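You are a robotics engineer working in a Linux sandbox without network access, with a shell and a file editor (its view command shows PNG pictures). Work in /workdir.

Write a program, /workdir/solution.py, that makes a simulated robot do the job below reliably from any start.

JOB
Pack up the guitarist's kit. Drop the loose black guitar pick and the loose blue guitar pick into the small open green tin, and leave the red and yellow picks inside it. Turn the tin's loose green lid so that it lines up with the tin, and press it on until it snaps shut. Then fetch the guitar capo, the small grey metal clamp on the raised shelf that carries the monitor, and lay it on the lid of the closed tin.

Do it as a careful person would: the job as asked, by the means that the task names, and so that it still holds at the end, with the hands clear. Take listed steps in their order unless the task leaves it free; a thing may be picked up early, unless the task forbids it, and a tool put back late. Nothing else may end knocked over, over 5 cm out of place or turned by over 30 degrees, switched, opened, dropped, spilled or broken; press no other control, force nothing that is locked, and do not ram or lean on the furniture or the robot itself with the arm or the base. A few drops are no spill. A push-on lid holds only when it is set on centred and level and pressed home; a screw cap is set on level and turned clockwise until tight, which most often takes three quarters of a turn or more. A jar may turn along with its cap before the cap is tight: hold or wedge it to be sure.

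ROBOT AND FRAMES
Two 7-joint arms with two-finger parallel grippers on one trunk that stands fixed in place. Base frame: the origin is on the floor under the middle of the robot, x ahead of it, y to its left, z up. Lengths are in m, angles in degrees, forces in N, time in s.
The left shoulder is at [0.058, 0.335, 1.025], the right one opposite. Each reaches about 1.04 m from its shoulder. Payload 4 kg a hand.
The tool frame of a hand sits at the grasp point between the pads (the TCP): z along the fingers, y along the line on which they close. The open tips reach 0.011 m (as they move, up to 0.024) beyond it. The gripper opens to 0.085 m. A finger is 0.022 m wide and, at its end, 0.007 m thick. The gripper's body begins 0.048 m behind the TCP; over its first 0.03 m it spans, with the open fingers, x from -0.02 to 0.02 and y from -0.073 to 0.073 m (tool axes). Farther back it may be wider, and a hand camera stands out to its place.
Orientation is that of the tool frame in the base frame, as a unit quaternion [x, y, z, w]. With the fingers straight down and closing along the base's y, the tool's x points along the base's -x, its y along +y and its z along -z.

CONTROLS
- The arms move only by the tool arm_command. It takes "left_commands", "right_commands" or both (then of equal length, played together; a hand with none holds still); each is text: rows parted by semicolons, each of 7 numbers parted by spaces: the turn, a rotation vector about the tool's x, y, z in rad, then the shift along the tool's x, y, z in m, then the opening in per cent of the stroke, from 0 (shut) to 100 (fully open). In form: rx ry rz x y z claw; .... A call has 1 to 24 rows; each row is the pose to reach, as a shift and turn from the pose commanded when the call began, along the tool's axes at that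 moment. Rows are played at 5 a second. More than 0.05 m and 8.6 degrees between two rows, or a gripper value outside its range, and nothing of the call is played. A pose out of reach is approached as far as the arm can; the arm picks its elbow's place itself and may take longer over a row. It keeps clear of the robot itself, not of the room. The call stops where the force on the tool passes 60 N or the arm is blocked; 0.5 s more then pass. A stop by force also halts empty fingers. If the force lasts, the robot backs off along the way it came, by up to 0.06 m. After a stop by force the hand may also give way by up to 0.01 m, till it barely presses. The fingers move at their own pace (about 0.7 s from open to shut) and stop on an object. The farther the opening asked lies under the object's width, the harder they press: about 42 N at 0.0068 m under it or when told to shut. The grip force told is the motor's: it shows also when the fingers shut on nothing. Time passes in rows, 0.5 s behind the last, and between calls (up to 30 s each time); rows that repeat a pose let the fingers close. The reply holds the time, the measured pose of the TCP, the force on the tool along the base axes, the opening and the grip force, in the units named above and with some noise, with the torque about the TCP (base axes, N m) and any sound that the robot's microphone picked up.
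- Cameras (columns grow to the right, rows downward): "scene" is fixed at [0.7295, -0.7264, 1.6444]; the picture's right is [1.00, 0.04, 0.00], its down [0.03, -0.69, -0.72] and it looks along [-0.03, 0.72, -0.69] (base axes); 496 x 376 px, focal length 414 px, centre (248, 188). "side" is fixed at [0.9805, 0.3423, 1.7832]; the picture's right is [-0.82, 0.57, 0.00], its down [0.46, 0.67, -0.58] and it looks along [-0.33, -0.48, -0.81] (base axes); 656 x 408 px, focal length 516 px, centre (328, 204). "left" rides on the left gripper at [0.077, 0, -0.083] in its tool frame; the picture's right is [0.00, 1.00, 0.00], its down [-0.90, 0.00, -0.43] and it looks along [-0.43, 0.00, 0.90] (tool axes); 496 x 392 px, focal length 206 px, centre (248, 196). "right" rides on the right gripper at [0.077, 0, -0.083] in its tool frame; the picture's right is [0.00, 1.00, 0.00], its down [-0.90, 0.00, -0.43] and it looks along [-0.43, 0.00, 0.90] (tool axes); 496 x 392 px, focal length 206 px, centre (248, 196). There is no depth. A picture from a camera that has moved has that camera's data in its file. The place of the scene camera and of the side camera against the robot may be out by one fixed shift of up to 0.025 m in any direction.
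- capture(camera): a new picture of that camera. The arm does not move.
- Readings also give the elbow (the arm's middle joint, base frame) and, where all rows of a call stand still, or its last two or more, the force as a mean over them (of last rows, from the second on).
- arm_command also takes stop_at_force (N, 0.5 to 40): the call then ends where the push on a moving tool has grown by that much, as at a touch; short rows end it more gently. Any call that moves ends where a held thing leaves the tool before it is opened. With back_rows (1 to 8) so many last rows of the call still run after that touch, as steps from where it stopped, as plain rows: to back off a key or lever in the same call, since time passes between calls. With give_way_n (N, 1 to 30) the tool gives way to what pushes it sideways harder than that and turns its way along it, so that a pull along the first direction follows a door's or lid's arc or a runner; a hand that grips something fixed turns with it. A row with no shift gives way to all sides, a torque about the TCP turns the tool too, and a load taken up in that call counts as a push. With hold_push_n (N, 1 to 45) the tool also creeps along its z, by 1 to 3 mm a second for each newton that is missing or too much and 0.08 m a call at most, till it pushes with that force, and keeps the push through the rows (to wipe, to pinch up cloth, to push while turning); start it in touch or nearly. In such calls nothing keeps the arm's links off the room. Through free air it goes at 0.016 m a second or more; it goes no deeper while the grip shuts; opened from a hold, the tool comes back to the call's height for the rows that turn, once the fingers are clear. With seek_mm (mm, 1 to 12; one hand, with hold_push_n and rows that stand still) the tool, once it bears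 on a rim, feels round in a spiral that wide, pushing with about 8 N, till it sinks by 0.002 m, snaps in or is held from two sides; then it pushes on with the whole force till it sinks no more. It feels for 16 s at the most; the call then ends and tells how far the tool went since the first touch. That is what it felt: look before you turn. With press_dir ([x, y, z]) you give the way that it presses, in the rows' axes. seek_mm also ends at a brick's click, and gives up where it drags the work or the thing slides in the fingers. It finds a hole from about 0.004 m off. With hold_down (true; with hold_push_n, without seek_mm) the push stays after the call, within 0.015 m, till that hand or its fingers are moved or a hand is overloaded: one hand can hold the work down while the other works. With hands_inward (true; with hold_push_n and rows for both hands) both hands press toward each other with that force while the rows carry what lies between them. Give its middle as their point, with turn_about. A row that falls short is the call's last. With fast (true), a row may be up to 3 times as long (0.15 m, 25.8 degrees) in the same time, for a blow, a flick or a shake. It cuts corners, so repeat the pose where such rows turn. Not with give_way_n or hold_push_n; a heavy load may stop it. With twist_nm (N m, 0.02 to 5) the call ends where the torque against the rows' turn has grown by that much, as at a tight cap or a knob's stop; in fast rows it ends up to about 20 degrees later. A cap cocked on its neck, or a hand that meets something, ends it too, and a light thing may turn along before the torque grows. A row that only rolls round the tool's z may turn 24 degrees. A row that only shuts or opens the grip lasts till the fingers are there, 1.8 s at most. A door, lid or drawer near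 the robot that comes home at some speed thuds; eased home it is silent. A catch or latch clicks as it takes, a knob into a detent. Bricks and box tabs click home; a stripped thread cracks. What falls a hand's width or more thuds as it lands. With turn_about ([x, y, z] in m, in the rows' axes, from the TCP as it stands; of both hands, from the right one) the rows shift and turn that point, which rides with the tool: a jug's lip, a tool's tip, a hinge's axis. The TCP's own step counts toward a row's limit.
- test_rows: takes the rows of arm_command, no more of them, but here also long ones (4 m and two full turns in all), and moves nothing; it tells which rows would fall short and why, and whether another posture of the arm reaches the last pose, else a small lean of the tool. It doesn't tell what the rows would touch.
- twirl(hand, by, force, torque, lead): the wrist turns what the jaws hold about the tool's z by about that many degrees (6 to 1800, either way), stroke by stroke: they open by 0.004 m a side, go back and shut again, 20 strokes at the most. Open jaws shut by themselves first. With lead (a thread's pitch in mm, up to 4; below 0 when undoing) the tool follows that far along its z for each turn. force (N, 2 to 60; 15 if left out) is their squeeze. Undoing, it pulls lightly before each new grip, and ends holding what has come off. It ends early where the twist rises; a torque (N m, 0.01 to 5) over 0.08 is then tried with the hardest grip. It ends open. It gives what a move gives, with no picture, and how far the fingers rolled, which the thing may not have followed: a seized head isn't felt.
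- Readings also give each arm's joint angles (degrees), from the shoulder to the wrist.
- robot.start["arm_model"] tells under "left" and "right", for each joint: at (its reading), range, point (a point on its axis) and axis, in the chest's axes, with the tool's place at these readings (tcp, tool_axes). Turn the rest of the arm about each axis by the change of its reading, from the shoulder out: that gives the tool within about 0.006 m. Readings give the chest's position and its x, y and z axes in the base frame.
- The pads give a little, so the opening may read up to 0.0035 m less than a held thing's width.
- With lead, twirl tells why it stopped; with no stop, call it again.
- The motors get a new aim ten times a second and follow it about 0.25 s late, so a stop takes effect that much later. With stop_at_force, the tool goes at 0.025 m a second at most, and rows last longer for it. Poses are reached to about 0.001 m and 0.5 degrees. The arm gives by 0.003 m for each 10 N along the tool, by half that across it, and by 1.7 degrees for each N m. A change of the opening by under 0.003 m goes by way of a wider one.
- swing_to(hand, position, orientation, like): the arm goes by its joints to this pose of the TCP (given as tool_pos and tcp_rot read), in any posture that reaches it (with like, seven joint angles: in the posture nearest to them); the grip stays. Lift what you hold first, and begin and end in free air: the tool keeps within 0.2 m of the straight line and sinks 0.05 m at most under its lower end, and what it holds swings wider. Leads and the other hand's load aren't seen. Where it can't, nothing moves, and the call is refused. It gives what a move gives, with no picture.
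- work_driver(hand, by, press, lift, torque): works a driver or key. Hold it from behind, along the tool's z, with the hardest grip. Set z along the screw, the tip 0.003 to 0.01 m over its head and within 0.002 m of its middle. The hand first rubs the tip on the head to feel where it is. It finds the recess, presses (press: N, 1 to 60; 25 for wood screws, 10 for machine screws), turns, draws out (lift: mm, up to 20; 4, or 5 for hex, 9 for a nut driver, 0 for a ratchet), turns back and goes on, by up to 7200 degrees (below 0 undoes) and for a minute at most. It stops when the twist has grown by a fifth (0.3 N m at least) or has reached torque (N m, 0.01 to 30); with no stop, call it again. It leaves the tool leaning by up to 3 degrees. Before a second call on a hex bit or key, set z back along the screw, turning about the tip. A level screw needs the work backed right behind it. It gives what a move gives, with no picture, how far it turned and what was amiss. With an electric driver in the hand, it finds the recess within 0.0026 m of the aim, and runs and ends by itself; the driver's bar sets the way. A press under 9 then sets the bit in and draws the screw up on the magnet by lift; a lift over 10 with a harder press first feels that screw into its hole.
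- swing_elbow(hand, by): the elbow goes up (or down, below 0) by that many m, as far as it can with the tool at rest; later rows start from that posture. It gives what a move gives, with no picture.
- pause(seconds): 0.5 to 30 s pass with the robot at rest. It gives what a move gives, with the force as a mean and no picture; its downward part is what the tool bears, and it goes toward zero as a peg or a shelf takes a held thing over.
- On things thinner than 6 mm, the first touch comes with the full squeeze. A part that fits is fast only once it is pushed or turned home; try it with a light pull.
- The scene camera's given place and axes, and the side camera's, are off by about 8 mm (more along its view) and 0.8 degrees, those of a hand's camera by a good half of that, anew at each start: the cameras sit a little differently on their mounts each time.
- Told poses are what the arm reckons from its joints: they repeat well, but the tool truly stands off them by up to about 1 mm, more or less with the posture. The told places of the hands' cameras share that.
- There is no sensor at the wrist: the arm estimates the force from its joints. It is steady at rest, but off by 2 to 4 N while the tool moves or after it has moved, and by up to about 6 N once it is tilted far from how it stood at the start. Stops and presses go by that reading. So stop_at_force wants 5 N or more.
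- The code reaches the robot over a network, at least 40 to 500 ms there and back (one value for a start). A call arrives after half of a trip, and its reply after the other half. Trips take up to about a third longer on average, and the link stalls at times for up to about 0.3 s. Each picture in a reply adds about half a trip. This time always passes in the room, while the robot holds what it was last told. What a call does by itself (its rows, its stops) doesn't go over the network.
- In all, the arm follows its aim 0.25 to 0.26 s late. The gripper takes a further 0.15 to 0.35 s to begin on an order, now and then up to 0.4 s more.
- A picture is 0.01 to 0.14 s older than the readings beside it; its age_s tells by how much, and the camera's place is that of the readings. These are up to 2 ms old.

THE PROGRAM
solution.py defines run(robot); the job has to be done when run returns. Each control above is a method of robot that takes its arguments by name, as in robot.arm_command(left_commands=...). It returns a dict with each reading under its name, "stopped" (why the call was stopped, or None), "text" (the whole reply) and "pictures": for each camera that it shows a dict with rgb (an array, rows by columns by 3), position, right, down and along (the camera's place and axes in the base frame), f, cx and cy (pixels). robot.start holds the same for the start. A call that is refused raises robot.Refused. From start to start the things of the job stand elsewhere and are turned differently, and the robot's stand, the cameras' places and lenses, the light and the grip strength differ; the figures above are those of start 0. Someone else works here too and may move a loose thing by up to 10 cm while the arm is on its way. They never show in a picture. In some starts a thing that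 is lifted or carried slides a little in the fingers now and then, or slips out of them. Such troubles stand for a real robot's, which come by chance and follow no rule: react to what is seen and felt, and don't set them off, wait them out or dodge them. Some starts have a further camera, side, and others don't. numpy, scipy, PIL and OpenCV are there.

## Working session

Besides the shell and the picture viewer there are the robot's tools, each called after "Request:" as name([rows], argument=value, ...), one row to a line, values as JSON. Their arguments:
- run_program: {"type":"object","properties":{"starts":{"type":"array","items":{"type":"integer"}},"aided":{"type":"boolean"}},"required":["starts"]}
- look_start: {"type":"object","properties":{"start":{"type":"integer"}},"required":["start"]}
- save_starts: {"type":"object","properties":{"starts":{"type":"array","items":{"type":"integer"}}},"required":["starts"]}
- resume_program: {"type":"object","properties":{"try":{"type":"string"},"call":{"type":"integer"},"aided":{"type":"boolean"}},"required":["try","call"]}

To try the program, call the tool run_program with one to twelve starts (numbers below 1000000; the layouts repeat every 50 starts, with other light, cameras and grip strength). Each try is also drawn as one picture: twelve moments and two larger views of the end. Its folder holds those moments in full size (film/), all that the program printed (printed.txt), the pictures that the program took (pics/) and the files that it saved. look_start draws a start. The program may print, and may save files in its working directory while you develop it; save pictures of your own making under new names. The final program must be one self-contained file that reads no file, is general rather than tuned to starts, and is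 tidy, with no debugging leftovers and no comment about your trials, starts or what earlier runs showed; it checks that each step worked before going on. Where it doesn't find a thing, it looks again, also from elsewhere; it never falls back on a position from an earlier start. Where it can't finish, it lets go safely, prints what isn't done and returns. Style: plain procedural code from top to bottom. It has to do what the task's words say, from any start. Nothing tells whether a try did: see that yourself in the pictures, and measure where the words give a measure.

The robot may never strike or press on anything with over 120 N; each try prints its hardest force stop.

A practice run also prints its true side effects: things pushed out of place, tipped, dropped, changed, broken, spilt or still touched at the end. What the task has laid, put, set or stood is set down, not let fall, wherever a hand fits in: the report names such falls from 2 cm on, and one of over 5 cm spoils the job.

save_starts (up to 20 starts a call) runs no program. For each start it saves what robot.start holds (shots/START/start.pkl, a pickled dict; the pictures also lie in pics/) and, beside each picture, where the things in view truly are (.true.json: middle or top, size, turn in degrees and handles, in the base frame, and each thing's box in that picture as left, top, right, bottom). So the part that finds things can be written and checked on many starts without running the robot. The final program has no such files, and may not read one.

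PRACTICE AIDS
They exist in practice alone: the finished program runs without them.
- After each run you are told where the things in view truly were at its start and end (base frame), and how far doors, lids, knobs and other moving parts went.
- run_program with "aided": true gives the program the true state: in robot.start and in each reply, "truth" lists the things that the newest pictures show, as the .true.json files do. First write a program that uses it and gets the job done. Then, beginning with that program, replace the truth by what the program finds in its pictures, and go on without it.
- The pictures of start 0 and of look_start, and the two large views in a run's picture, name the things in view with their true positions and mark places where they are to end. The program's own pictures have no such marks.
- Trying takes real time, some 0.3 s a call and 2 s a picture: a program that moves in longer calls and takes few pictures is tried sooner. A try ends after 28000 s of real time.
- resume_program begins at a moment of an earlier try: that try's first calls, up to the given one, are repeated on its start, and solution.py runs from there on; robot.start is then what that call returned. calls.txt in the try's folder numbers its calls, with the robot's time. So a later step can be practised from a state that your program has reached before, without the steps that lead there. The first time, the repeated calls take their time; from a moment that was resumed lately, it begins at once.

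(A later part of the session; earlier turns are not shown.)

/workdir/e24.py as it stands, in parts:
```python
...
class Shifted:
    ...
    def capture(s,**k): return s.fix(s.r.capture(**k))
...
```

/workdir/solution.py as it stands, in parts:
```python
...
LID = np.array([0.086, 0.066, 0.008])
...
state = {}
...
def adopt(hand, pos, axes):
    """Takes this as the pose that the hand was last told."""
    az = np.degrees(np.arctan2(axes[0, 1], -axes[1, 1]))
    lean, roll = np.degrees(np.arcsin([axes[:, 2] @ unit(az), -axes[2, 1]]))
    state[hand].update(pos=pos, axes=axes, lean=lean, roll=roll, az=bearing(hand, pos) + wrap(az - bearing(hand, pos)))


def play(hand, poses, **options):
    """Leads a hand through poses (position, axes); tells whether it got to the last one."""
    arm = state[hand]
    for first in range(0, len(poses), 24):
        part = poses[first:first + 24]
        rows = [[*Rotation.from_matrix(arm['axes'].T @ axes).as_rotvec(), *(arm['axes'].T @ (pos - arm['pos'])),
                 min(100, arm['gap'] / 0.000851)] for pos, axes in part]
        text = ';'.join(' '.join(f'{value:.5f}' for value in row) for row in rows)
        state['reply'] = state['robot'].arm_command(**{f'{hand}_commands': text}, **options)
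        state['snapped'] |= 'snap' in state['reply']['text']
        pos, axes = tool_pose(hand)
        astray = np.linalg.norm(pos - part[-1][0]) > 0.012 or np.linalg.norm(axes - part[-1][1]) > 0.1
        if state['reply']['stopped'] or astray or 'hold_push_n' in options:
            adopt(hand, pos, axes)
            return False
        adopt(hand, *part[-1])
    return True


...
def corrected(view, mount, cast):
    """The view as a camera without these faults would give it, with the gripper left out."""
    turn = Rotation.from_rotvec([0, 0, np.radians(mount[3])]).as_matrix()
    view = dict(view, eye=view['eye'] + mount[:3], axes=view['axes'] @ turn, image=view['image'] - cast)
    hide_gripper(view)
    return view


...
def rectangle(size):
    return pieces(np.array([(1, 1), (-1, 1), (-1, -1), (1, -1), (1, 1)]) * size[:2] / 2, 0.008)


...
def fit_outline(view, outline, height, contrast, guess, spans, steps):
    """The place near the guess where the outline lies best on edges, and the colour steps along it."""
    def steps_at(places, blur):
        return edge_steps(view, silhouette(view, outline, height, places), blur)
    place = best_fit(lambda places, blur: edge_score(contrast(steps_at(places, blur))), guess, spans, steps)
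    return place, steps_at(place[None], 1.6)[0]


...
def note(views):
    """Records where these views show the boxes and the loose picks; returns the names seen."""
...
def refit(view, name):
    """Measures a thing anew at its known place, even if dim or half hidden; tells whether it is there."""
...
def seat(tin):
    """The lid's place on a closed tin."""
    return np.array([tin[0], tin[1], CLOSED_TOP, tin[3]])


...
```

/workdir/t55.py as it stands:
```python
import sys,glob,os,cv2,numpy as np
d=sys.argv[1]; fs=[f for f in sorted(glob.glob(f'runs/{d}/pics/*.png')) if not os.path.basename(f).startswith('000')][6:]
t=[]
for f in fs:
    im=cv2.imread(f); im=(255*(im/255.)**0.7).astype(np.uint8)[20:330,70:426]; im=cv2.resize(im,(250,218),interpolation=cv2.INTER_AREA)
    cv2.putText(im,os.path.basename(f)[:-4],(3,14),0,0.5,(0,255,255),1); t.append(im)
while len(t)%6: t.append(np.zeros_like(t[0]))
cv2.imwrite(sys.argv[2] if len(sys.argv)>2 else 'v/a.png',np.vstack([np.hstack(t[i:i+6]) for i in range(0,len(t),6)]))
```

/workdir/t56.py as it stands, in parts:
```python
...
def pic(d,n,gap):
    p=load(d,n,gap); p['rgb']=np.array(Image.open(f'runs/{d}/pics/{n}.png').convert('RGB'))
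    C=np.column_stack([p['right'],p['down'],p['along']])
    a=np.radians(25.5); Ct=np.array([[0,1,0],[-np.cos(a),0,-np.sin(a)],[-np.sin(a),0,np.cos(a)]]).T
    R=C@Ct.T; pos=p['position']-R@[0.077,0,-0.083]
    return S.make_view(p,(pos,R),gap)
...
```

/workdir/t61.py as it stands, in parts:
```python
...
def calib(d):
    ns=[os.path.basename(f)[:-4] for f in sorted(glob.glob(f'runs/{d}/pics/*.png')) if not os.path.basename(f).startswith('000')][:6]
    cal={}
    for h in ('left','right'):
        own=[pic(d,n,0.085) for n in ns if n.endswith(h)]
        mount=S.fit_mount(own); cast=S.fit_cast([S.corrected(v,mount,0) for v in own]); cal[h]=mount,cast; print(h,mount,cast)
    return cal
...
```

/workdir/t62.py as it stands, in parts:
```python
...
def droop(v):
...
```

Request:
run_program(starts=[748,749,842,837,845,801,813,817,823,827,833,838])

```text
start 748: the program ran to its end; ended at 208 s after 106 calls; force stops 0; side effects: none; picture: runs/100_start748/film.png
truly, at the start (base frame, m): guitar pick middle [0.656, -0.098, 0.821], turned 43.0 degrees; pick tin middle [0.765, 0.05, 0.83], turned 70.0 degrees; guitar pick middle [0.613, 0.022, 0.821], turned -99.0 degrees; guitar capo middle [0.988, -0.308, 0.987], turned -93.0 degrees; tin lid middle [0.63, 0.2, 0.824], turned -90.0 degrees
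truly, at the end (base frame, m): guitar pick middle [0.769, 0.049, 0.826], turned 31.0 degrees; pick tin middle [0.768, 0.049, 0.83], turned 71.0 degrees; guitar pick middle [0.77, 0.05, 0.827], turned -151.0 degrees; guitar capo middle [0.771, 0.051, 0.852], turned -50.0 degrees; tin lid middle [0.768, 0.049, 0.838], turned -110.0 degrees; gel wrist rest middle [0.596, -0.61, 0.828]; keypad zero key middle [0.71, -0.472, 0.827], slid to -0.0 (shut 0.0, open 0.002); forward arrow key middle [0.71, -0.44, 0.827], slid to -0.0 (shut 0.0, open 0.002); pop filter middle [0.378, -0.865, 1.02], turned to -0.0 degrees (shut 0.0, open -60.0); down arrow key middle [0.71, -0.421, 0.827], slid to -0.0 (shut 0.0, open 0.002); back arrow key middle [0.71, -0.403, 0.827], slid to -0.0 (shut 0.0, open 0.002); second ctrl key middle [0.71, -0.376, 0.827], slid to -0.0 (shut 0.0, open 0.002); keypad enter key middle [0.719, -0.517, 0.827], slid to -0.0 (shut 0.0, open 0.002); second fn key middle [0.71, -0.353, 0.827], slid to -0.0 (shut 0.0, open 0.002); keypad one key middle [0.728, -0.462, 0.827], slid to -0.0 (shut 0.0, open 0.002); up arrow key middle [0.728, -0.421, 0.827], slid to -0.0 (shut 0.0, open 0.002)
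truly, parts that move: forward arrow key slides from 0 (shut) to 2 (open) mm: -0 at the start, -0 to -0 on the way, -0 at the end; keypad zero key slides from 0 (shut) to 2 (open) mm: -0 at the start, -0 to -0 on the way, -0 at the end; down arrow key slides from 0 (shut) to 2 (open) mm: -0 at the start, -0 to -0 on the way, -0 at the end; back arrow key slides from 0 (shut) to 2 (open) mm: -0 at the start, -0 to -0 on the way, -0 at the end; second ctrl key slides from 0 (shut) to 2 (open) mm: -0 at the start, -0 to -0 on the way, -0 at the end; pop filter turns from 0 (shut) to -60 (open) degrees: -0 at the start, -0 to -0 on the way, -0 at the end; second fn key slides from 0 (shut) to 2 (open) mm: -0 at the start, -0 to -0 on the way, -0 at the end; keypad enter key slides from 0 (shut) to 2 (open) mm: -0 at the start, -0 to -0 on the way, -0 at the end
Done.

start 749: the program ran to its end; ended at 191 s after 98 calls; force stops 0; side effects: none; picture: runs/100_start749/film.png
truly, at the start (base frame, m): guitar pick middle [0.773, 0.077, 0.821], turned -175.0 degrees; pick tin middle [0.536, -0.044, 0.83], turned 168.0 degrees; guitar pick middle [0.797, 0.242, 0.821], turned -71.0 degrees; guitar capo middle [0.988, -0.308, 0.987], turned -93.0 degrees; tin lid middle [0.63, 0.2, 0.824], turned -90.0 degrees; guitar pick middle [0.53, -0.062, 0.825], turned -102.0 degrees
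truly, at the end (base frame, m): guitar pick middle [0.538, -0.047, 0.826], turned 140.0 degrees; pick tin middle [0.539, -0.049, 0.83], turned 168.0 degrees; guitar pick middle [0.539, -0.048, 0.827], turned -39.0 degrees; guitar capo middle [0.542, -0.048, 0.852], turned -70.0 degrees; tin lid middle [0.539, -0.049, 0.838], turned 168.0 degrees; gel wrist rest middle [0.596, -0.61, 0.828]; pop filter middle [0.378, -0.865, 1.02], turned to -0.0 degrees (shut 0.0, open -60.0); keypad zero key middle [0.71, -0.472, 0.827], slid to -0.0 (shut 0.0, open 0.002); second ctrl key middle [0.71, -0.376, 0.827], slid to -0.0 (shut 0.0, open 0.002); keypad enter key middle [0.719, -0.517, 0.827], slid to -0.0 (shut 0.0, open 0.002); second fn key middle [0.71, -0.353, 0.827], slid to -0.0 (shut 0.0, open 0.002); menu key middle [0.71, -0.332, 0.827], slid to -0.0 (shut 0.0, open 0.002); second shift key middle [0.728, -0.364, 0.827], slid to -0.0 (shut 0.0, open 0.002); instant print middle [0.825, 0.472, 0.981], turned -86.0 degrees; second alt key middle [0.71, -0.309, 0.827], slid to -0.0 (shut 0.0, open 0.002); slash key middle [0.728, -0.33, 0.827], slid to -0.0 (shut 0.0, open 0.002)
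truly, parts that move: keypad zero key slides from 0 (shut) to 2 (open) mm: -0 at the start, -0 to -0 on the way, -0 at the end; down arrow key slides from 0 (shut) to 2 (open) mm: -0 at the start, -0 to -0 on the way, -0 at the end; back arrow key slides from 0 (shut) to 2 (open) mm: -0 at the start, -0 to -0 on the way, -0 at the end; keypad dot key slides from 0 (shut) to 2 (open) mm: -0 at the start, -0 to -0 on the way, -0 at the end; second ctrl key slides from 0 (shut) to 2 (open) mm: -0 at the start, -0 to -0 on the way, -0 at the end; pop filter turns from 0 (shut) to -60 (open) degrees: -0 at the start, -0 to -0 on the way, -0 at the end; second fn key slides from 0 (shut) to 2 (open) mm: -0 at the start, -0 to -0 on the way, -0 at the end; keypad enter key slides from 0 (shut) to 2 (open) mm: -0 at the start, -0 to -0 on the way, -0 at the end
Done.

start 842: the program ran to its end; ended at 208 s after 109 calls; force stops 0; side effects: none; picture: runs/100_start842/film.png
truly, at the start (base frame, m): guitar pick middle [0.64, 0.108, 0.821], turned -174.0 degrees; pick tin middle [0.622, 0.025, 0.83], turned -135.0 degrees; guitar pick middle [0.788, 0.35, 0.821], turned 119.0 degrees; guitar capo middle [0.988, -0.308, 0.987], turned -93.0 degrees; tin lid middle [0.63, 0.2, 0.824], turned -90.0 degrees; guitar pick middle [0.609, 0.036, 0.825], turned -45.0 degrees; guitar pick middle [0.634, 0.01, 0.825], turned -45.0 degrees
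truly, at the end (base frame, m): guitar pick middle [0.631, 0.024, 0.826], turned -150.0 degrees; pick tin middle [0.63, 0.024, 0.83], turned -136.0 degrees; guitar pick middle [0.637, 0.018, 0.827], turned 35.0 degrees; guitar capo middle [0.63, 0.029, 0.853], turned -49.0 degrees; tin lid middle [0.63, 0.025, 0.839], turned -136.0 degrees; gel wrist rest middle [0.596, -0.609, 0.828]; pop filter middle [0.378, -0.865, 1.02], turned to -0.0 degrees (shut 0.0, open -60.0); keypad zero key middle [0.71, -0.471, 0.827], slid to -0.0 (shut 0.0, open 0.002); forward arrow key middle [0.71, -0.439, 0.827], slid to -0.0 (shut 0.0, open 0.002); down arrow key middle [0.71, -0.421, 0.827], slid to -0.0 (shut 0.0, open 0.002); keypad dot key middle [0.71, -0.499, 0.827], slid to -0.0 (shut 0.0, open 0.002); back arrow key middle [0.71, -0.403, 0.827], slid to -0.0 (shut 0.0, open 0.002); second ctrl key middle [0.71, -0.375, 0.827], slid to -0.0 (shut 0.0, open 0.002); keypad enter key middle [0.719, -0.517, 0.827], slid to -0.0 (shut 0.0, open 0.002); second fn key middle [0.71, -0.353, 0.827], slid to -0.0 (shut 0.0, open 0.002); keypad one key middle [0.728, -0.462, 0.827], slid to -0.0 (shut 0.0, open 0.002)
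truly, parts that move: forward arrow key slides from 0 (shut) to 2 (open) mm: -0 at the start, -0 to -0 on the way, -0 at the end; keypad zero key slides from 0 (shut) to 2 (open) mm: -0 at the start, -0 to -0 on the way, -0 at the end; down arrow key slides from 0 (shut) to 2 (open) mm: -0 at the start, -0 to -0 on the way, -0 at the end; back arrow key slides from 0 (shut) to 2 (open) mm: -0 at the start, -0 to -0 on the way, -0 at the end; keypad dot key slides from 0 (shut) to 2 (open) mm: -0 at the start, -0 to -0 on the way, -0 at the end; second ctrl key slides from 0 (shut) to 2 (open) mm: -0 at the start, -0 to -0 on the way, -0 at the end; pop filter turns from 0 (shut) to -60 (open) degrees: -0 at the start, -0 to -0 on the way, -0 at the end; second fn key slides from 0 (shut) to 2 (open) mm: -0 at the start, -0 to -0 on the way, -0 at the end
Done.

start 837: the program ran to its end; ended at 242 s after 119 calls; force stops 0; side effects: none; picture: runs/100_start837/film.png
truly, at the start (base frame, m): guitar pick middle [0.617, -0.018, 0.821], turned -63.0 degrees; pick tin middle [0.673, 0.106, 0.83], turned -13.0 degrees; guitar pick middle [0.649, -0.048, 0.821], turned 160.0 degrees; guitar capo middle [0.988, -0.308, 0.987], turned -93.0 degrees; tin lid middle [0.63, 0.2, 0.824], turned -90.0 degrees; guitar pick middle [0.679, 0.124, 0.825], turned 77.0 degrees; guitar pick middle [0.671, 0.089, 0.825], turned 77.0 degrees
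truly, at the end (base frame, m): guitar pick middle [0.678, 0.1, 0.826], turned 159.0 degrees; pick tin middle [0.677, 0.101, 0.83], turned -14.0 degrees; guitar pick middle [0.678, 0.101, 0.827], turned 159.0 degrees; guitar capo middle [0.676, 0.104, 0.852], turned -69.0 degrees; tin lid middle [0.677, 0.101, 0.838], turned 167.0 degrees; gel wrist rest middle [0.596, -0.609, 0.828]; keypad zero key middle [0.71, -0.471, 0.827], slid to -0.0 (shut 0.0, open 0.002); pop filter middle [0.378, -0.865, 1.02], turned to -0.0 degrees (shut 0.0, open -60.0); forward arrow key middle [0.71, -0.439, 0.827], slid to -0.0 (shut 0.0, open 0.002); down arrow key middle [0.71, -0.421, 0.827], slid to -0.0 (shut 0.0, open 0.002); keypad dot key middle [0.71, -0.499, 0.827], slid to -0.0 (shut 0.0, open 0.002); back arrow key middle [0.71, -0.403, 0.827], slid to -0.0 (shut 0.0, open 0.002); second ctrl key middle [0.71, -0.375, 0.827], slid to -0.0 (shut 0.0, open 0.002); keypad enter key middle [0.719, -0.517, 0.827], slid to -0.0 (shut 0.0, open 0.002); second fn key middle [0.71, -0.353, 0.827], slid to -0.0 (shut 0.0, open 0.002); keypad one key middle [0.728, -0.462, 0.827], slid to -0.0 (shut 0.0, open 0.002)
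truly, parts that move: forward arrow key slides from 0 (shut) to 2 (open) mm: -0 at the start, -0 to -0 on the way, -0 at the end; keypad zero key slides from 0 (shut) to 2 (open) mm: -0 at the start, -0 to -0 on the way, -0 at the end; down arrow key slides from 0 (shut) to 2 (open) mm: -0 at the start, -0 to -0 on the way, -0 at the end; back arrow key slides from 0 (shut) to 2 (open) mm: -0 at the start, -0 to -0 on the way, -0 at the end; keypad dot key slides from 0 (shut) to 2 (open) mm: -0 at the start, -0 to -0 on the way, -0 at the end; second ctrl key slides from 0 (shut) to 2 (open) mm: -0 at the start, -0 to -0 on the way, -0 at the end; pop filter turns from 0 (shut) to -60 (open) degrees: -0 at the start, -0 to -0 on the way, -0 at the end; second fn key slides from 0 (shut) to 2 (open) mm: -0 at the start, -0 to -0 on the way, -0 at the end
Done.

start 845: the program ran to its end; ended at 203 s after 107 calls; force stops 0; side effects: none; picture: runs/100_start845/film.png
truly, at the start (base frame, m): guitar pick middle [0.698, -0.025, 0.821], turned -154.0 degrees; pick tin middle [0.627, -0.075, 0.83], turned 95.0 degrees; guitar pick middle [0.595, 0.366, 0.821], turned 68.0 degrees; guitar capo middle [0.988, -0.308, 0.987], turned -93.0 degrees; tin lid middle [0.63, 0.2, 0.824], turned -90.0 degrees; guitar pick middle [0.608, -0.075, 0.825], turned -175.0 degrees; guitar pick middle [0.644, -0.072, 0.825], turned -175.0 degrees
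truly, at the end (base frame, m): guitar pick middle [0.631, -0.078, 0.825], turned -156.0 degrees; pick tin middle [0.63, -0.08, 0.83], turned 94.0 degrees; guitar pick middle [0.633, -0.08, 0.827], turned -36.0 degrees; guitar capo middle [0.633, -0.076, 0.853], turned -49.0 degrees; tin lid middle [0.631, -0.08, 0.839], turned -86.0 degrees; gel wrist rest middle [0.596, -0.61, 0.828]; pop filter middle [0.378, -0.865, 1.02], turned to -0.0 degrees (shut 0.0, open -60.0); keypad zero key middle [0.71, -0.472, 0.827], slid to -0.0 (shut 0.0, open 0.002); forward arrow key middle [0.71, -0.44, 0.827], slid to -0.0 (shut 0.0, open 0.002); keypad dot key middle [0.71, -0.499, 0.827], slid to -0.0 (shut 0.0, open 0.002); down arrow key middle [0.71, -0.421, 0.827], slid to -0.0 (shut 0.0, open 0.002); back arrow key middle [0.71, -0.403, 0.827], slid to -0.0 (shut 0.0, open 0.002); second ctrl key middle [0.71, -0.376, 0.827], slid to -0.0 (shut 0.0, open 0.002); keypad enter key middle [0.719, -0.517, 0.827], slid to -0.0 (shut 0.0, open 0.002); second fn key middle [0.71, -0.353, 0.827], slid to -0.0 (shut 0.0, open 0.002); keypad one key middle [0.728, -0.462, 0.827], slid to -0.0 (shut 0.0, open 0.002)
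truly, parts that move: forward arrow key slides from 0 (shut) to 2 (open) mm: -0 at the start, -0 to -0 on the way, -0 at the end; down arrow key slides from 0 (shut) to 2 (open) mm: -0 at the start, -0 to -0 on the way, -0 at the end; keypad zero key slides from 0 (shut) to 2 (open) mm: -0 at the start, -0 to -0 on the way, -0 at the end; back arrow key slides from 0 (shut) to 2 (open) mm: -0 at the start, -0 to -0 on the way, -0 at the end; keypad dot key slides from 0 (shut) to 2 (open) mm: -0 at the start, -0 to -0 on the way, -0 at the end; second ctrl key slides from 0 (shut) to 2 (open) mm: -0 at the start, -0 to -0 on the way, -0 at the end; second fn key slides from 0 (shut) to 2 (open) mm: -0 at the start, -0 to -0 on the way, -0 at the end; pop filter turns from 0 (shut) to -60 (open) degrees: -0 at the start, -0 to -0 on the way, -0 at the end
Done.

start 801: the program ran to its end; ended at 244 s after 111 calls; force stops 0; side effects: none; picture: runs/100_start801/film.png
truly, at the start (base frame, m): guitar pick middle [0.621, -0.009, 0.821], turned -82.0 degrees; pick tin middle [0.559, 0.043, 0.83], turned 155.0 degrees; guitar pick middle [0.757, 0.148, 0.821], turned 14.0 degrees; guitar capo middle [0.988, -0.308, 0.987], turned -93.0 degrees; tin lid middle [0.63, 0.2, 0.824], turned -90.0 degrees; guitar pick middle [0.549, 0.026, 0.825], turned -115.0 degrees; guitar pick middle [0.565, 0.059, 0.825], turned -115.0 degrees
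truly, at the end (base frame, m): guitar pick middle [0.565, 0.035, 0.826], turned -145.0 degrees; pick tin middle [0.564, 0.035, 0.83], turned 154.0 degrees; guitar pick middle [0.564, 0.036, 0.827], turned -29.0 degrees; guitar capo middle [0.561, 0.038, 0.852], turned -69.0 degrees; tin lid middle [0.564, 0.035, 0.838], turned 154.0 degrees; gel wrist rest middle [0.596, -0.61, 0.828]; keypad zero key middle [0.71, -0.472, 0.827], slid to -0.0 (shut 0.0, open 0.002); pop filter middle [0.378, -0.865, 1.02], turned to -0.0 degrees (shut 0.0, open -60.0); keypad enter key middle [0.719, -0.517, 0.827], slid to -0.0 (shut 0.0, open 0.002); second shift key middle [0.728, -0.364, 0.827], slid to -0.0 (shut 0.0, open 0.002); instant print middle [0.825, 0.472, 0.981], turned -86.0 degrees
truly, parts that move: forward arrow key slides from 0 (shut) to 2 (open) mm: -0 at the start, -0 to -0 on the way, -0 at the end; keypad zero key slides from 0 (shut) to 2 (open) mm: -0 at the start, -0 to -0 on the way, -0 at the end; down arrow key slides from 0 (shut) to 2 (open) mm: -0 at the start, -0 to -0 on the way, -0 at the end; back arrow key slides from 0 (shut) to 2 (open) mm: -0 at the start, -0 to -0 on the way, -0 at the end; keypad dot key slides from 0 (shut) to 2 (open) mm: -0 at the start, -0 to -0 on the way, -0 at the end; second ctrl key slides from 0 (shut) to 2 (open) mm: -0 at the start, -0 to -0 on the way, -0 at the end; second fn key slides from 0 (shut) to 2 (open) mm: -0 at the start, -0 to -0 on the way, -0 at the end; pop filter turns from 0 (shut) to -60 (open) degrees: -0 at the start, -0 to -0 on the way, -0 at the end
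Done.

start 813: the program ran to its end; ended at 309 s after 167 calls; force stops 0; side effects: none; picture: runs/100_start813/film.png
truly, at the start (base frame, m): guitar pick middle [0.731, -0.128, 0.821], turned -126.0 degrees; pick tin middle [0.825, 0.004, 0.83], turned 95.0 degrees; guitar pick middle [0.83, 0.061, 0.821], turned 98.0 degrees; guitar capo middle [0.988, -0.358, 0.987], turned -93.0 degrees; tin lid middle [0.63, 0.15, 0.824], turned -90.0 degrees
truly, at the end (base frame, m): guitar pick middle [0.833, 0.0, 0.825], turned -157.0 degrees; pick tin middle [0.832, -0.001, 0.83], turned 95.0 degrees; guitar pick middle [0.836, 0.001, 0.827], turned 91.0 degrees; guitar capo middle [0.83, -0.003, 0.853], turned -10.0 degrees; tin lid middle [0.832, -0.001, 0.839], turned -85.0 degrees; gel wrist rest middle [0.596, -0.66, 0.828]; back arrow key middle [0.71, -0.453, 0.827], slid to -0.0 (shut 0.0, open 0.002); second ctrl key middle [0.71, -0.426, 0.827], slid to -0.0 (shut 0.0, open 0.002); second fn key middle [0.71, -0.403, 0.827], slid to -0.0 (shut 0.0, open 0.002); keypad zero key middle [0.71, -0.522, 0.827], slid to -0.0 (shut 0.0, open 0.002); menu key middle [0.71, -0.382, 0.827], slid to -0.0 (shut 0.0, open 0.002); second alt key middle [0.71, -0.359, 0.827], slid to -0.0 (shut 0.0, open 0.002); second shift key middle [0.728, -0.414, 0.827], slid to -0.0 (shut 0.0, open 0.002); keypad enter key middle [0.719, -0.567, 0.827], slid to -0.0 (shut 0.0, open 0.002); slash key middle [0.728, -0.38, 0.827], slid to -0.0 (shut 0.0, open 0.002); dot key middle [0.728, -0.361, 0.827], slid to -0.0 (shut 0.0, open 0.002)
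truly, parts that move: back arrow key slides from 0 (shut) to 2 (open) mm: -0 at the start, -0 to -0 on the way, -0 at the end; down arrow key slides from 0 (shut) to 2 (open) mm: -0 at the start, -0 to -0 on the way, -0 at the end; second ctrl key slides from 0 (shut) to 2 (open) mm: -0 at the start, -0 to -0 on the way, -0 at the end; forward arrow key slides from 0 (shut) to 2 (open) mm: -0 at the start, -0 to -0 on the way, -0 at the end; second fn key slides from 0 (shut) to 2 (open) mm: -0 at the start, -0 to -0 on the way, -0 at the end; menu key slides from 0 (shut) to 2 (open) mm: -0 at the start, -0 to -0 on the way, -0 at the end; keypad zero key slides from 0 (shut) to 2 (open) mm: -0 at the start, -0 to -0 on the way, -0 at the end; second alt key slides from 0 (shut) to 2 (open) mm: -0 at the start, -0 to -0 on the way, -0 at the end
Done.

start 817: the program ran to its end; ended at 197 s after 93 calls; force stops 0; side effects: none; picture: runs/100_start817/film.png
truly, at the start (base frame, m): guitar pick middle [0.675, 0.014, 0.821], turned 49.0 degrees; pick tin middle [0.753, -0.007, 0.83], turned 15.0 degrees; guitar pick middle [0.552, -0.002, 0.821], turned -177.0 degrees; guitar capo middle [0.988, -0.358, 0.987], turned -93.0 degrees; tin lid middle [0.63, 0.15, 0.824], turned -90.0 degrees
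truly, at the end (base frame, m): guitar pick middle [0.758, -0.009, 0.826], turned 27.0 degrees; pick tin middle [0.759, -0.009, 0.83], turned 15.0 degrees; guitar pick middle [0.757, -0.01, 0.827], turned -154.0 degrees; guitar capo middle [0.763, -0.008, 0.853], turned -69.0 degrees; tin lid middle [0.759, -0.009, 0.839], turned -164.0 degrees; gel wrist rest middle [0.596, -0.66, 0.828]; back arrow key middle [0.71, -0.453, 0.827], slid to -0.0 (shut 0.0, open 0.002); down arrow key middle [0.71, -0.471, 0.827], slid to -0.0 (shut 0.0, open 0.002); second ctrl key middle [0.71, -0.426, 0.827], slid to -0.0 (shut 0.0, open 0.002); second fn key middle [0.71, -0.403, 0.827], slid to -0.0 (shut 0.0, open 0.002); keypad zero key middle [0.71, -0.522, 0.827], slid to -0.0 (shut 0.0, open 0.002); menu key middle [0.71, -0.382, 0.827], slid to -0.0 (shut 0.0, open 0.002); second alt key middle [0.71, -0.359, 0.827], slid to -0.0 (shut 0.0, open 0.002); up arrow key middle [0.728, -0.471, 0.827], slid to -0.0 (shut 0.0, open 0.002); second shift key middle [0.728, -0.414, 0.827], slid to -0.0 (shut 0.0, open 0.002); slash key middle [0.728, -0.38, 0.827], slid to -0.0 (shut 0.0, open 0.002)
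truly, parts that move: back arrow key slides from 0 (shut) to 2 (open) mm: -0 at the start, -0 to -0 on the way, -0 at the end; down arrow key slides from 0 (shut) to 2 (open) mm: -0 at the start, -0 to -0 on the way, -0 at the end; second ctrl key slides from 0 (shut) to 2 (open) mm: -0 at the start, -0 to -0 on the way, -0 at the end; forward arrow key slides from 0 (shut) to 2 (open) mm: -0 at the start, -0 to -0 on the way, -0 at the end; second fn key slides from 0 (shut) to 2 (open) mm: -0 at the start, -0 to -0 on the way, -0 at the end; menu key slides from 0 (shut) to 2 (open) mm: -0 at the start, -0 to -0 on the way, -0 at the end; keypad zero key slides from 0 (shut) to 2 (open) mm: -0 at the start, -0 to -0 on the way, -0 at the end; second alt key slides from 0 (shut) to 2 (open) mm: -0 at the start, -0 to -0 on the way, -0 at the end
Done.

start 823: the program ran to its end; ended at 184 s after 102 calls; force stops 0; side effects: none; picture: runs/100_start823/film.png
truly, at the start (base frame, m): guitar pick middle [0.679, -0.071, 0.821], turned -94.0 degrees; pick tin middle [0.782, 0.187, 0.83], turned 34.0 degrees; guitar pick middle [0.761, -0.056, 0.821], turned -88.0 degrees; guitar capo middle [0.988, -0.308, 0.987], turned -93.0 degrees; tin lid middle [0.63, 0.2, 0.824], turned -90.0 degrees; alt key middle [0.71, -0.176, 0.827], slid to -0.0 (shut 0.0, open 0.002); fn key middle [0.71, -0.153, 0.827], slid to -0.0 (shut 0.0, open 0.002); space key middle [0.71, -0.243, 0.827], slid to -0.0 (shut 0.0, open 0.002); ctrl key middle [0.71, -0.128, 0.827], slid to -0.0 (shut 0.0, open 0.002)
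truly, at the end (base frame, m): guitar pick middle [0.79, 0.185, 0.826], turned -142.0 degrees; pick tin middle [0.79, 0.186, 0.83], turned 34.0 degrees; guitar pick middle [0.783, 0.185, 0.827], turned -79.0 degrees; guitar capo middle [0.791, 0.189, 0.853], turned -59.0 degrees; tin lid middle [0.79, 0.186, 0.839], turned -146.0 degrees; gel wrist rest middle [0.596, -0.609, 0.828]; pop filter middle [0.378, -0.865, 1.02], turned to -0.0 degrees (shut 0.0, open -60.0); instant print middle [0.825, 0.472, 0.981], turned -86.0 degrees; second shift key middle [0.728, -0.364, 0.827], slid to -0.0 (shut 0.0, open 0.002)
truly, parts that move: alt key slides from 0 (shut) to 2 (open) mm: -0 at the start, -0 to -0 on the way, -0 at the end; fn key slides from 0 (shut) to 2 (open) mm: -0 at the start, -0 to -0 on the way, -0 at the end; space key slides from 0 (shut) to 2 (open) mm: -0 at the start, -0 to -0 on the way, -0 at the end; ctrl key slides from 0 (shut) to 2 (open) mm: -0 at the start, -0 to -0 on the way, -0 at the end; forward arrow key slides from 0 (shut) to 2 (open) mm: -0 at the start, -0 to -0 on the way, -0 at the end; down arrow key slides from 0 (shut) to 2 (open) mm: -0 at the start, -0 to -0 on the way, -0 at the end; back arrow key slides from 0 (shut) to 2 (open) mm: -0 at the start, -0 to -0 on the way, -0 at the end; second ctrl key slides from 0 (shut) to 2 (open) mm: -0 at the start, -0 to -0 on the way, -0 at the end
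Done.

start 827: the program ran to its end; ended at 285 s after 142 calls; force stops 0; side effects: none; picture: runs/100_start827/film.png
truly, at the start (base frame, m): guitar pick middle [0.808, -0.057, 0.821], turned -62.0 degrees; pick tin middle [0.634, 0.3, 0.83], turned -125.0 degrees; guitar pick middle [0.54, 0.082, 0.821], turned 88.0 degrees; guitar capo middle [0.988, -0.308, 0.987], turned -93.0 degrees; tin lid middle [0.63, 0.2, 0.824], turned -90.0 degrees; pop filter middle [0.378, -0.865, 1.02], turned to -0.0 degrees (shut 0.0, open -60.0); gel wrist rest middle [0.596, -0.61, 0.828]
truly, at the end (base frame, m): guitar pick middle [0.633, 0.299, 0.825], turned -65.0 degrees; pick tin middle [0.641, 0.301, 0.83], turned -125.0 degrees; guitar pick middle [0.641, 0.302, 0.827], turned 47.0 degrees; guitar capo middle [0.641, 0.305, 0.852], turned -40.0 degrees; tin lid middle [0.641, 0.301, 0.838], turned -126.0 degrees; gel wrist rest middle [0.596, -0.61, 0.828]; pop filter middle [0.378, -0.865, 1.02], turned to -0.0 degrees (shut 0.0, open -60.0); keypad zero key middle [0.71, -0.472, 0.827], slid to -0.0 (shut 0.0, open 0.002); down arrow key middle [0.71, -0.421, 0.827], slid to -0.0 (shut 0.0, open 0.002); back arrow key middle [0.71, -0.403, 0.827], slid to -0.0 (shut 0.0, open 0.002); second ctrl key middle [0.71, -0.376, 0.827], slid to -0.0 (shut 0.0, open 0.002); keypad enter key middle [0.719, -0.517, 0.827], slid to -0.0 (shut 0.0, open 0.002); second fn key middle [0.71, -0.353, 0.827], slid to -0.0 (shut 0.0, open 0.002); menu key middle [0.71, -0.332, 0.827], slid to -0.0 (shut 0.0, open 0.002); second shift key middle [0.728, -0.364, 0.827], slid to -0.0 (shut 0.0, open 0.002); second alt key middle [0.71, -0.309,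 0.827], slid to -0.0 (shut 0.0, open 0.002)
truly, parts that move: pop filter turns from 0 (shut) to -60 (open) degrees: -0 at the start, -0 to -0 on the way, -0 at the end; keypad zero key slides from 0 (shut) to 2 (open) mm: -0 at the start, -0 to -0 on the way, -0 at the end; down arrow key slides from 0 (shut) to 2 (open) mm: -0 at the start, -0 to -0 on the way, -0 at the end; back arrow key slides from 0 (shut) to 2 (open) mm: -0 at the start, -0 to -0 on the way, -0 at the end; second ctrl key slides from 0 (shut) to 2 (open) mm: -0 at the start, -0 to -0 on the way, -0 at the end; keypad enter key slides from 0 (shut) to 2 (open) mm: -0 at the start, -0 to -0 on the way, -0 at the end; second fn key slides from 0 (shut) to 2 (open) mm: -0 at the start, -0 to -0 on the way, -0 at the end; menu key slides from 0 (shut) to 2 (open) mm: -0 at the start, -0 to -0 on the way, -0 at the end
Done.

start 833: the program ran to its end; ended at 262 s after 121 calls; force stops 0; side effects: none; picture: runs/100_start833/film.png
truly, at the start (base frame, m): guitar pick middle [0.716, 0.09, 0.821], turned -95.0 degrees; pick tin middle [0.61, -0.03, 0.83], turned -113.0 degrees; guitar pick middle [0.814, -0.036, 0.821], turned 73.0 degrees; guitar capo middle [0.988, -0.308, 0.987], turned -93.0 degrees; tin lid middle [0.63, 0.2, 0.824], turned -90.0 degrees; guitar pick middle [0.594, -0.025, 0.825], turned -23.0 degrees; guitar pick middle [0.627, -0.039, 0.825], turned -23.0 degrees
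truly, at the end (base frame, m): guitar pick middle [0.612, -0.034, 0.826], turned -35.0 degrees; pick tin middle [0.612, -0.034, 0.83], turned -114.0 degrees; guitar pick middle [0.612, -0.035, 0.827], turned 35.0 degrees; guitar capo middle [0.615, -0.032, 0.852], turned -49.0 degrees; tin lid middle [0.612, -0.034, 0.838], turned -114.0 degrees; gel wrist rest middle [0.596, -0.61, 0.828]; keypad zero key middle [0.71, -0.472, 0.827], slid to -0.0 (shut 0.0, open 0.002); forward arrow key middle [0.71, -0.44, 0.827], slid to -0.0 (shut 0.0, open 0.002); pop filter middle [0.378, -0.865, 1.02], turned to -0.0 degrees (shut 0.0, open -60.0); down arrow key middle [0.71, -0.421, 0.827], slid to -0.0 (shut 0.0, open 0.002); keypad dot key middle [0.71, -0.499, 0.827], slid to -0.0 (shut 0.0, open 0.002); back arrow key middle [0.71, -0.403, 0.827], slid to -0.0 (shut 0.0, open 0.002); second ctrl key middle [0.71, -0.376, 0.827], slid to -0.0 (shut 0.0, open 0.002); keypad enter key middle [0.719, -0.517, 0.827], slid to -0.0 (shut 0.0, open 0.002); second fn key middle [0.71, -0.353, 0.827], slid to -0.0 (shut 0.0, open 0.002); menu key middle [0.71, -0.332, 0.827], slid to -0.0 (shut 0.0, open 0.002)
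truly, parts that move: keypad zero key slides from 0 (shut) to 2 (open) mm: -0 at the start, -0 to -0 on the way, -0 at the end; keypad dot key slides from 0 (shut) to 2 (open) mm: -0 at the start, -0 to -0 on the way, -0 at the end; second ctrl key slides from 0 (shut) to 2 (open) mm: -0 at the start, -0 to -0 on the way, -0 at the end; pop filter turns from 0 (shut) to -60 (open) degrees: -0 at the start, -0 to -0 on the way, -0 at the end; second fn key slides from 0 (shut) to 2 (open) mm: -0 at the start, -0 to -0 on the way, -0 at the end; keypad enter key slides from 0 (shut) to 2 (open) mm: -0 at the start, -0 to -0 on the way, -0 at the end; menu key slides from 0 (shut) to 2 (open) mm: -0 at the start, -0 to -0 on the way, -0 at the end; second shift key slides from 0 (shut) to 2 (open) mm: -0 at the start, -0 to -0 on the way, -0 at the end
Done.

start 838: the program ran to its end; ended at 326 s after 153 calls; force stops 0; side effects: none; picture: runs/100_start838/film.png
truly, at the start (base frame, m): guitar pick middle [0.646, -0.024, 0.821], turned 84.0 degrees; pick tin middle [0.809, -0.03, 0.83], turned -176.0 degrees; guitar pick middle [0.869, 0.281, 0.821], turned 162.0 degrees; guitar capo middle [0.988, -0.308, 0.987], turned -93.0 degrees; tin lid middle [0.63, 0.2, 0.824], turned -90.0 degrees
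truly, at the end (base frame, m): guitar pick middle [0.826, -0.035, 0.826], turned 30.0 degrees; pick tin middle [0.824, -0.04, 0.83], turned -168.0 degrees; guitar pick middle [0.824, -0.036, 0.827], turned 161.0 degrees; guitar capo middle [0.988, -0.308, 0.987], turned -93.0 degrees; tin lid middle [0.824, -0.039, 0.839], turned -167.0 degrees; gel wrist rest middle [0.596, -0.61, 0.828]; pop filter middle [0.378, -0.865, 1.02], turned to -0.0 degrees (shut 0.0, open -60.0); keypad zero key middle [0.71, -0.472, 0.827], slid to -0.0 (shut 0.0, open 0.002); forward arrow key middle [0.71, -0.44, 0.827], slid to -0.0 (shut 0.0, open 0.002); down arrow key middle [0.71, -0.421, 0.827], slid to -0.0 (shut 0.0, open 0.002); keypad dot key middle [0.71, -0.499, 0.827], slid to -0.0 (shut 0.0, open 0.002); back arrow key middle [0.71, -0.403, 0.827], slid to -0.0 (shut 0.0, open 0.002); second ctrl key middle [0.71, -0.376, 0.827], slid to -0.0 (shut 0.0, open 0.002); keypad enter key middle [0.719, -0.517, 0.827], slid to -0.0 (shut 0.0, open 0.002); second fn key middle [0.71, -0.353, 0.827], slid to -0.0 (shut 0.0, open 0.002); menu key middle [0.71, -0.332, 0.827], slid to -0.0 (shut 0.0, open 0.002)
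truly, parts that move: down arrow key slides from 0 (shut) to 2 (open) mm: -0 at the start, -0 to -0 on the way, -0 at the end; back arrow key slides from 0 (shut) to 2 (open) mm: -0 at the start, -0 to -0 on the way, -0 at the end; second ctrl key slides from 0 (shut) to 2 (open) mm: -0 at the start, -0 to -0 on the way, -0 at the end; pop filter turns from 0 (shut) to -60 (open) degrees: -0 at the start, -0 to -0 on the way, -0 at the end; second fn key slides from 0 (shut) to 2 (open) mm: -0 at the start, -0 to -0 on the way, -0 at the end; keypad enter key slides from 0 (shut) to 2 (open) mm: -0 at the start, -0 to -0 on the way, -0 at the end; up arrow key slides from 0 (shut) to 2 (open) mm: -0 at the start, -0 to -0 on the way, -0 at the end; menu key slides from 0 (shut) to 2 (open) mm: -0 at the start, -0 to -0 on the way, -0 at the end
Not done: lid pressed on, capo on the lid
```

```bash
cd /workdir && python3 t55.py 100_start838 v/a.png; python3 - <<'E'
import cv2
im=cv2.imread('/workdir/v/a.png'); print(im.shape); cv2.imwrite('/workdir/v/a.png',cv2.resize(im,None,fx=0.85,fy=0.85,interpolation=cv2.INTER_AREA))
E
d=100_start838; paste -d' ' <(grep capture runs/$d/calls.txt | cut -d' ' -f1) <(ls runs/$d/pics | grep png | grep -v '^000') | tr '\n' ';'
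```

```text
(872, 1500, 3)
5 007_left.png;7 009_left.png;9 011_left.png;12 015_right.png;14 017_right.png;16 020_right.png;19 024_right.png;26 033_right.png;32 040_right.png;38 048_left.png;45 058_left.png;51 065_left.png;55 071_right.png;63 080_right.png;68 087_left.png;77 098_left.png;87 110_left.png;90 113_left.png;94 118_left.png;101 126_left.png;116 144_right.png;119 147_left.png;129 159_left.png;132 162_left.png;136 166_left.png;143 174_left.png;152 184_right.png;
```

View /workdir/v/a.png

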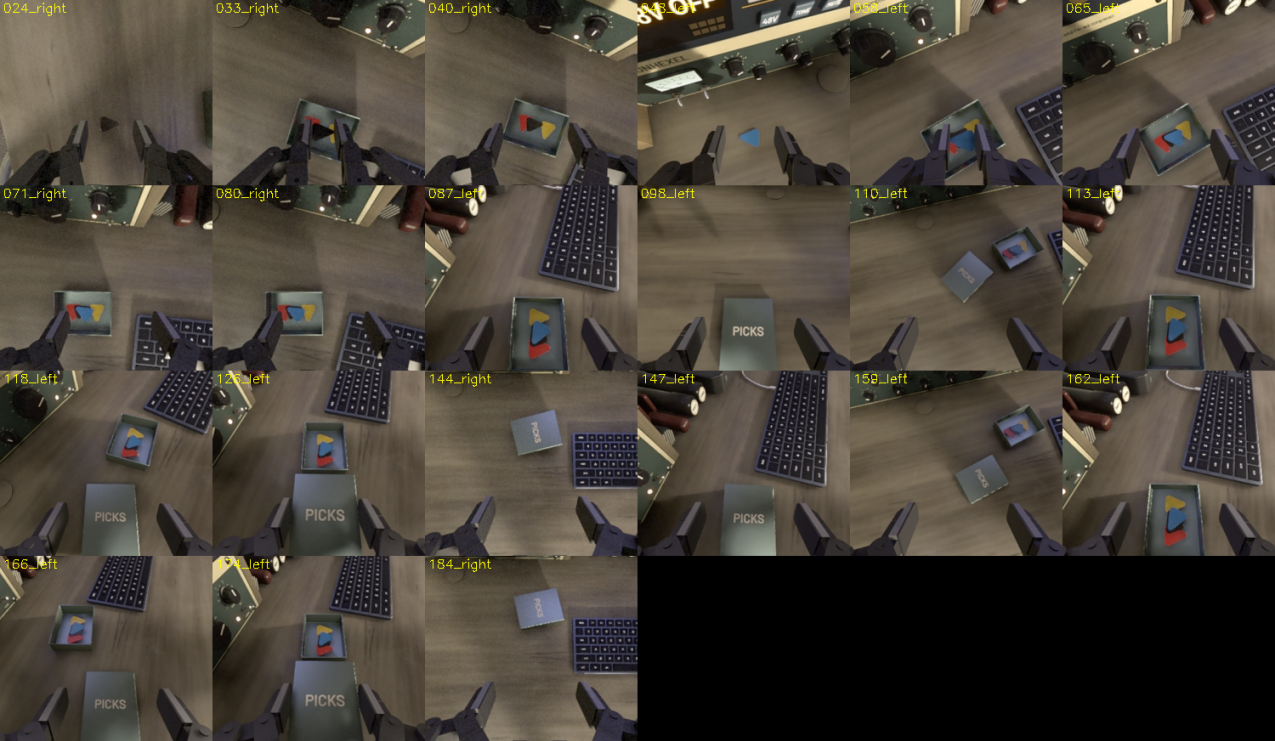

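```bash
cd /workdir && sed -n 101,116p runs/100_start838/calls.txt | tr '\n' ' ' | sed 's/arm_command//g'; echo; sed -n 143,153p runs/100_start838/calls.txt | tr '\n' ' '| sed 's/arm_command//g'; echo
cat > t64.py <<'E'
import t56,t61,t62,numpy as np
from t56 import S,pic
d='100_start838'; cal=t61.calib(d)
S.state.update(places={},keyboard=[],loose=[],cover='lid',lid_handled=False)
for n,k in (('087_left','t'),('113_left','t'),('126_left','h'),('147_left','o'),('162_left','t'),('174_left','h'),('184_right','o')):
    v=S.corrected(pic(d,n,0.066 if k=='h' else 0.085),*cal[n[4:]]); pos,R=v['tool']; h=n[4:]
    S.state[h]={}; S.adopt(h,pos,R); az,lean=S.state[h]['az'],S.state[h]['lean']
    if k=='t':
        if 'tin' not in S.state['places']: S.state['places']['tin']=np.array([0.80,-0.03,0.84,100])
        S.note([v]) or S.refit(v,'tin'); print(n,S.state['places']['tin'],'az %.1f lean %.1f'%(az,lean))
    elif k=='h': print(n,t62.droop(v))
    else:
        g=S.seat(S.state['places']['tin']); place,steps=S.fit_outline(v,S.rectangle(S.LID),S.LID[2],S.box_contrast,g,(0.02,0.02,0.008,6),(0.002,0.002,0.002,2)); print(n,'on',place)
        if n.startswith('184'):
            S.state['lid_handled']=True; print(S.note([v]),S.state['places'])
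E
python3 t64.py
cat > probe.py <<'E'
import numpy as np
def run(robot):
    s=robot.start
    print([l for l in s['text'].split('\n') if 'heard' in l or 'stop' in l or 'short' in l], s['stopped'])
    for h in ('left',): print(h,s[h+'_tool_pos'],s[h+'_force'],s[h+'_finger_gap'],s[h+'_finger_force'],s[h+'_joint angles'])
    r=robot.capture(camera='left')
    for t in r['truth']:
        if 'tin' in str(t): print(t)
E
cp probe.py solution.py
```

```text
101 209.2 s capture 102 211.5 s  103 215.3 s  104 216.4 s  105 218.4 s  106 219.4 s  107 221.7 s  108 222.7 s  109 224.8 s  110 227.0 s  111 229.8 s  112 231.2 s  113 235.4 s  114 241.7 s swing_to 115 246.2 s  116 246.3 s capture 
143 300.2 s capture 144 302.4 s  145 306.1 s  146 307.5 s  147 308.8 s  148 309.6 s  149 310.5 s  150 314.8 s  151 319.3 s  152 319.5 s capture 153 326.4 s  
left [ 0.0028 -0.0064  0.0031 -0.5   ] [0.     0.0021 0.0406]
right [ 0.0042 -0.0046 -0.0089  0.225 ] [0.     0.0155 0.0279]
087_left [  0.7944  -0.0313   0.84   -76.25  ] az -75.8 lean 47.0
113_left [  0.7942  -0.0315   0.84   -76.25  ] az -76.0 lean 46.9
126_left lean 47 flat: ahead   0.3 up  -0.7 | pitch   3 ahead  -0.4 up  -1.3 gain 0.072
147_left on [  0.8039  -0.0363   0.8454 -76.375 ]
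162_left [  0.8076  -0.0391   0.84   -76.875 ] az -76.3 lean 52.0
174_left lean 52 flat: ahead   0.4 up  -0.8 | pitch   3 ahead  -0.3 up  -1.2 gain 0.070
184_right on [  0.8266  -0.0409   0.8404 -77.5   ]
['lid'] {'tin': array([  0.8076,  -0.0391,   0.84  , -76.875 ]), 'lid': array([  0.8213,  -0.042 ,   0.848 , -74.8125])}
```

Request:
resume_program(try="100_start838", call=145, aided=true)

```text
start 838: the program ran to its end; ended at 306 s after 1 calls; force stops 0; side effects: pick tin/cap is still touched; picture: runs/101_start838/film.png
truly, at the start (base frame, m): guitar pick middle [0.646, -0.024, 0.821], turned 84.0 degrees; pick tin middle [0.809, -0.03, 0.83], turned -176.0 degrees; guitar pick middle [0.869, 0.281, 0.821], turned 162.0 degrees; guitar capo middle [0.988, -0.308, 0.987], turned -93.0 degrees; tin lid middle [0.63, 0.2, 0.824], turned -90.0 degrees
truly, at the end (base frame, m): guitar pick middle [0.822, -0.039, 0.826], turned 30.0 degrees; pick tin middle [0.819, -0.044, 0.83], turned -168.0 degrees; guitar pick middle [0.819, -0.04, 0.827], turned 161.0 degrees; guitar capo middle [0.988, -0.308, 0.987], turned -93.0 degrees; tin lid middle [0.819, -0.044, 0.839], turned -168.0 degrees; guitar pick middle [0.814, -0.026, 0.825], turned -79.0 degrees; guitar pick middle [0.821, -0.06, 0.825], turned -80.0 degrees; grave key middle [0.783, -0.124, 0.827], slid to -0.0 (shut 0.0, open 0.002); escape key middle [0.801, -0.128, 0.827], slid to -0.0 (shut 0.0, open 0.002); tab key middle [0.765, -0.128, 0.827], slid to -0.0 (shut 0.0, open 0.002); one key middle [0.783, -0.142, 0.827], slid to -0.0 (shut 0.0, open 0.002); caps key middle [0.747, -0.131, 0.827], slid to -0.0 (shut 0.0, open 0.002); function one key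 middle [0.801, -0.151, 0.827], slid to -0.0 (shut 0.0, open 0.002); letter q key middle [0.765, -0.151, 0.827], slid to -0.0 (shut 0.0, open 0.002); preamp output knob middle [0.939, -0.044, 0.875], turned to 135.0 degrees (shut 0.0, open 270.0); preamp power switch middle [0.938, -0.056, 0.846], turned to 44.0 degrees (shut 0.0, open 44.0)
truly, parts that move: down arrow key slides from 0 (shut) to 2 (open) mm: -0 at the start, -0 to -0 on the way, -0 at the end; back arrow key slides from 0 (shut) to 2 (open) mm: -0 at the start, -0 to -0 on the way, -0 at the end; second ctrl key slides from 0 (shut) to 2 (open) mm: -0 at the start, -0 to -0 on the way, -0 at the end; pop filter turns from 0 (shut) to -60 (open) degrees: -0 at the start, -0 to -0 on the way, -0 at the end; second fn key slides from 0 (shut) to 2 (open) mm: -0 at the start, -0 to -0 on the way, -0 at the end; keypad enter key slides from 0 (shut) to 2 (open) mm: -0 at the start, -0 to -0 on the way, -0 at the end; up arrow key slides from 0 (shut) to 2 (open) mm: -0 at the start, -0 to -0 on the way, -0 at the end; menu key slides from 0 (shut) to 2 (open) mm: -0 at the start, -0 to -0 on the way, -0 at the end
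['stops so far: 1', 'stopped in row 15 (left hand): the held thing left the tool; the commanded pose is now the measured one'] stopped in row 15 (left hand): the held thing left the tool; the commanded pose is now the measured one
left [0.8098, -0.0351, 0.862] [0.7, 1.5, 0.7] 0.0556 0.6 [6.0, 72.9, -13.6, 39.4, -48.0, 53.4, 94.9]
{'name': 'pick tin', 'centre': [0.819, -0.044, 0.83], 'size': [0.062, 0.082, 0.02], 'yaw': -168.0, 'tilt': 0, 'foot_top_z': [0.82, 0.84]}
{'name': 'tin lid', 'centre': [0.819, -0.044, 0.839], 'size': [0.066, 0.086, 0.008], 'yaw': -168.0, 'tilt': 0, 'foot_top_z': [0.835, 0.843]}
```

Request:
resume_program(try="100_start838", call=103, aided=true)

```text
start 838: the program ran to its end; ended at 216 s after 1 calls; force stops 0; side effects: pick tin/cap is still touched; picture: runs/102_start838/film.png
truly, at the start (base frame, m): guitar pick middle [0.646, -0.024, 0.821], turned 84.0 degrees; pick tin middle [0.809, -0.03, 0.83], turned -176.0 degrees; guitar pick middle [0.869, 0.281, 0.821], turned 162.0 degrees; guitar capo middle [0.988, -0.308, 0.987], turned -93.0 degrees; tin lid middle [0.63, 0.2, 0.824], turned -90.0 degrees
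truly, at the end (base frame, m): guitar pick middle [0.805, -0.036, 0.826], turned 32.0 degrees; pick tin middle [0.804, -0.038, 0.83], turned -167.0 degrees; guitar pick middle [0.803, -0.037, 0.827], turned 164.0 degrees; guitar capo middle [0.988, -0.308, 0.987], turned -93.0 degrees; tin lid middle [0.799, -0.034, 0.844], turned -166.0 degrees; guitar pick middle [0.798, -0.022, 0.824], turned -77.0 degrees; guitar pick middle [0.806, -0.057, 0.824], turned -77.0 degrees; grave key middle [0.783, -0.124, 0.827], slid to -0.0 (shut 0.0, open 0.002); escape key middle [0.801, -0.128, 0.827], slid to -0.0 (shut 0.0, open 0.002); tab key middle [0.765, -0.128, 0.827], slid to -0.0 (shut 0.0, open 0.002); one key middle [0.783, -0.142, 0.827], slid to -0.0 (shut 0.0, open 0.002); caps key middle [0.747, -0.131, 0.827], slid to -0.0 (shut 0.0, open 0.002); function one key middle [0.801, -0.151, 0.827], slid to -0.0 (shut 0.0, open 0.002); letter q key middle [0.765, -0.151, 0.827], slid to -0.0 (shut 0.0, open 0.002); shift key middle [0.728, -0.135, 0.827], slid to -0.0 (shut 0.0, open 0.002); two key middle [0.783, -0.161, 0.827], slid to -0.0 (shut 0.0, open 0.002)
truly, parts that move: down arrow key slides from 0 (shut) to 2 (open) mm: -0 at the start, -0 to -0 on the way, -0 at the end; back arrow key slides from 0 (shut) to 2 (open) mm: -0 at the start, -0 to -0 on the way, -0 at the end; second ctrl key slides from 0 (shut) to 2 (open) mm: -0 at the start, -0 to -0 on the way, -0 at the end; pop filter turns from 0 (shut) to -60 (open) degrees: -0 at the start, -0 to -0 on the way, -0 at the end; second fn key slides from 0 (shut) to 2 (open) mm: -0 at the start, -0 to -0 on the way, -0 at the end; keypad enter key slides from 0 (shut) to 2 (open) mm: -0 at the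 start, -0 to -0 on the way, -0 at the end; up arrow key slides from 0 (shut) to 2 (open) mm: -0 at the start, -0 to -0 on the way, -0 at the end; menu key slides from 0 (shut) to 2 (open) mm: -0 at the start, -0 to -0 on the way, -0 at the end
[] None
left [0.7982, -0.0299, 0.8645] [-0.7, 1.8, 5.9] 0.066 29.8 [-2.3, 83.6, -77.2, 34.7, 37.7, 57.0, 57.2]
{'name': 'pick tin', 'centre': [0.804, -0.038, 0.83], 'size': [0.062, 0.082, 0.02], 'yaw': -167.0, 'tilt': 0, 'foot_top_z': [0.82, 0.84]}
{'name': 'tin lid', 'centre': [0.799, -0.034, 0.844], 'size': [0.066, 0.086, 0.008], 'yaw': -166.0, 'tilt': 0, 'foot_top_z': [0.84, 0.847]}
```

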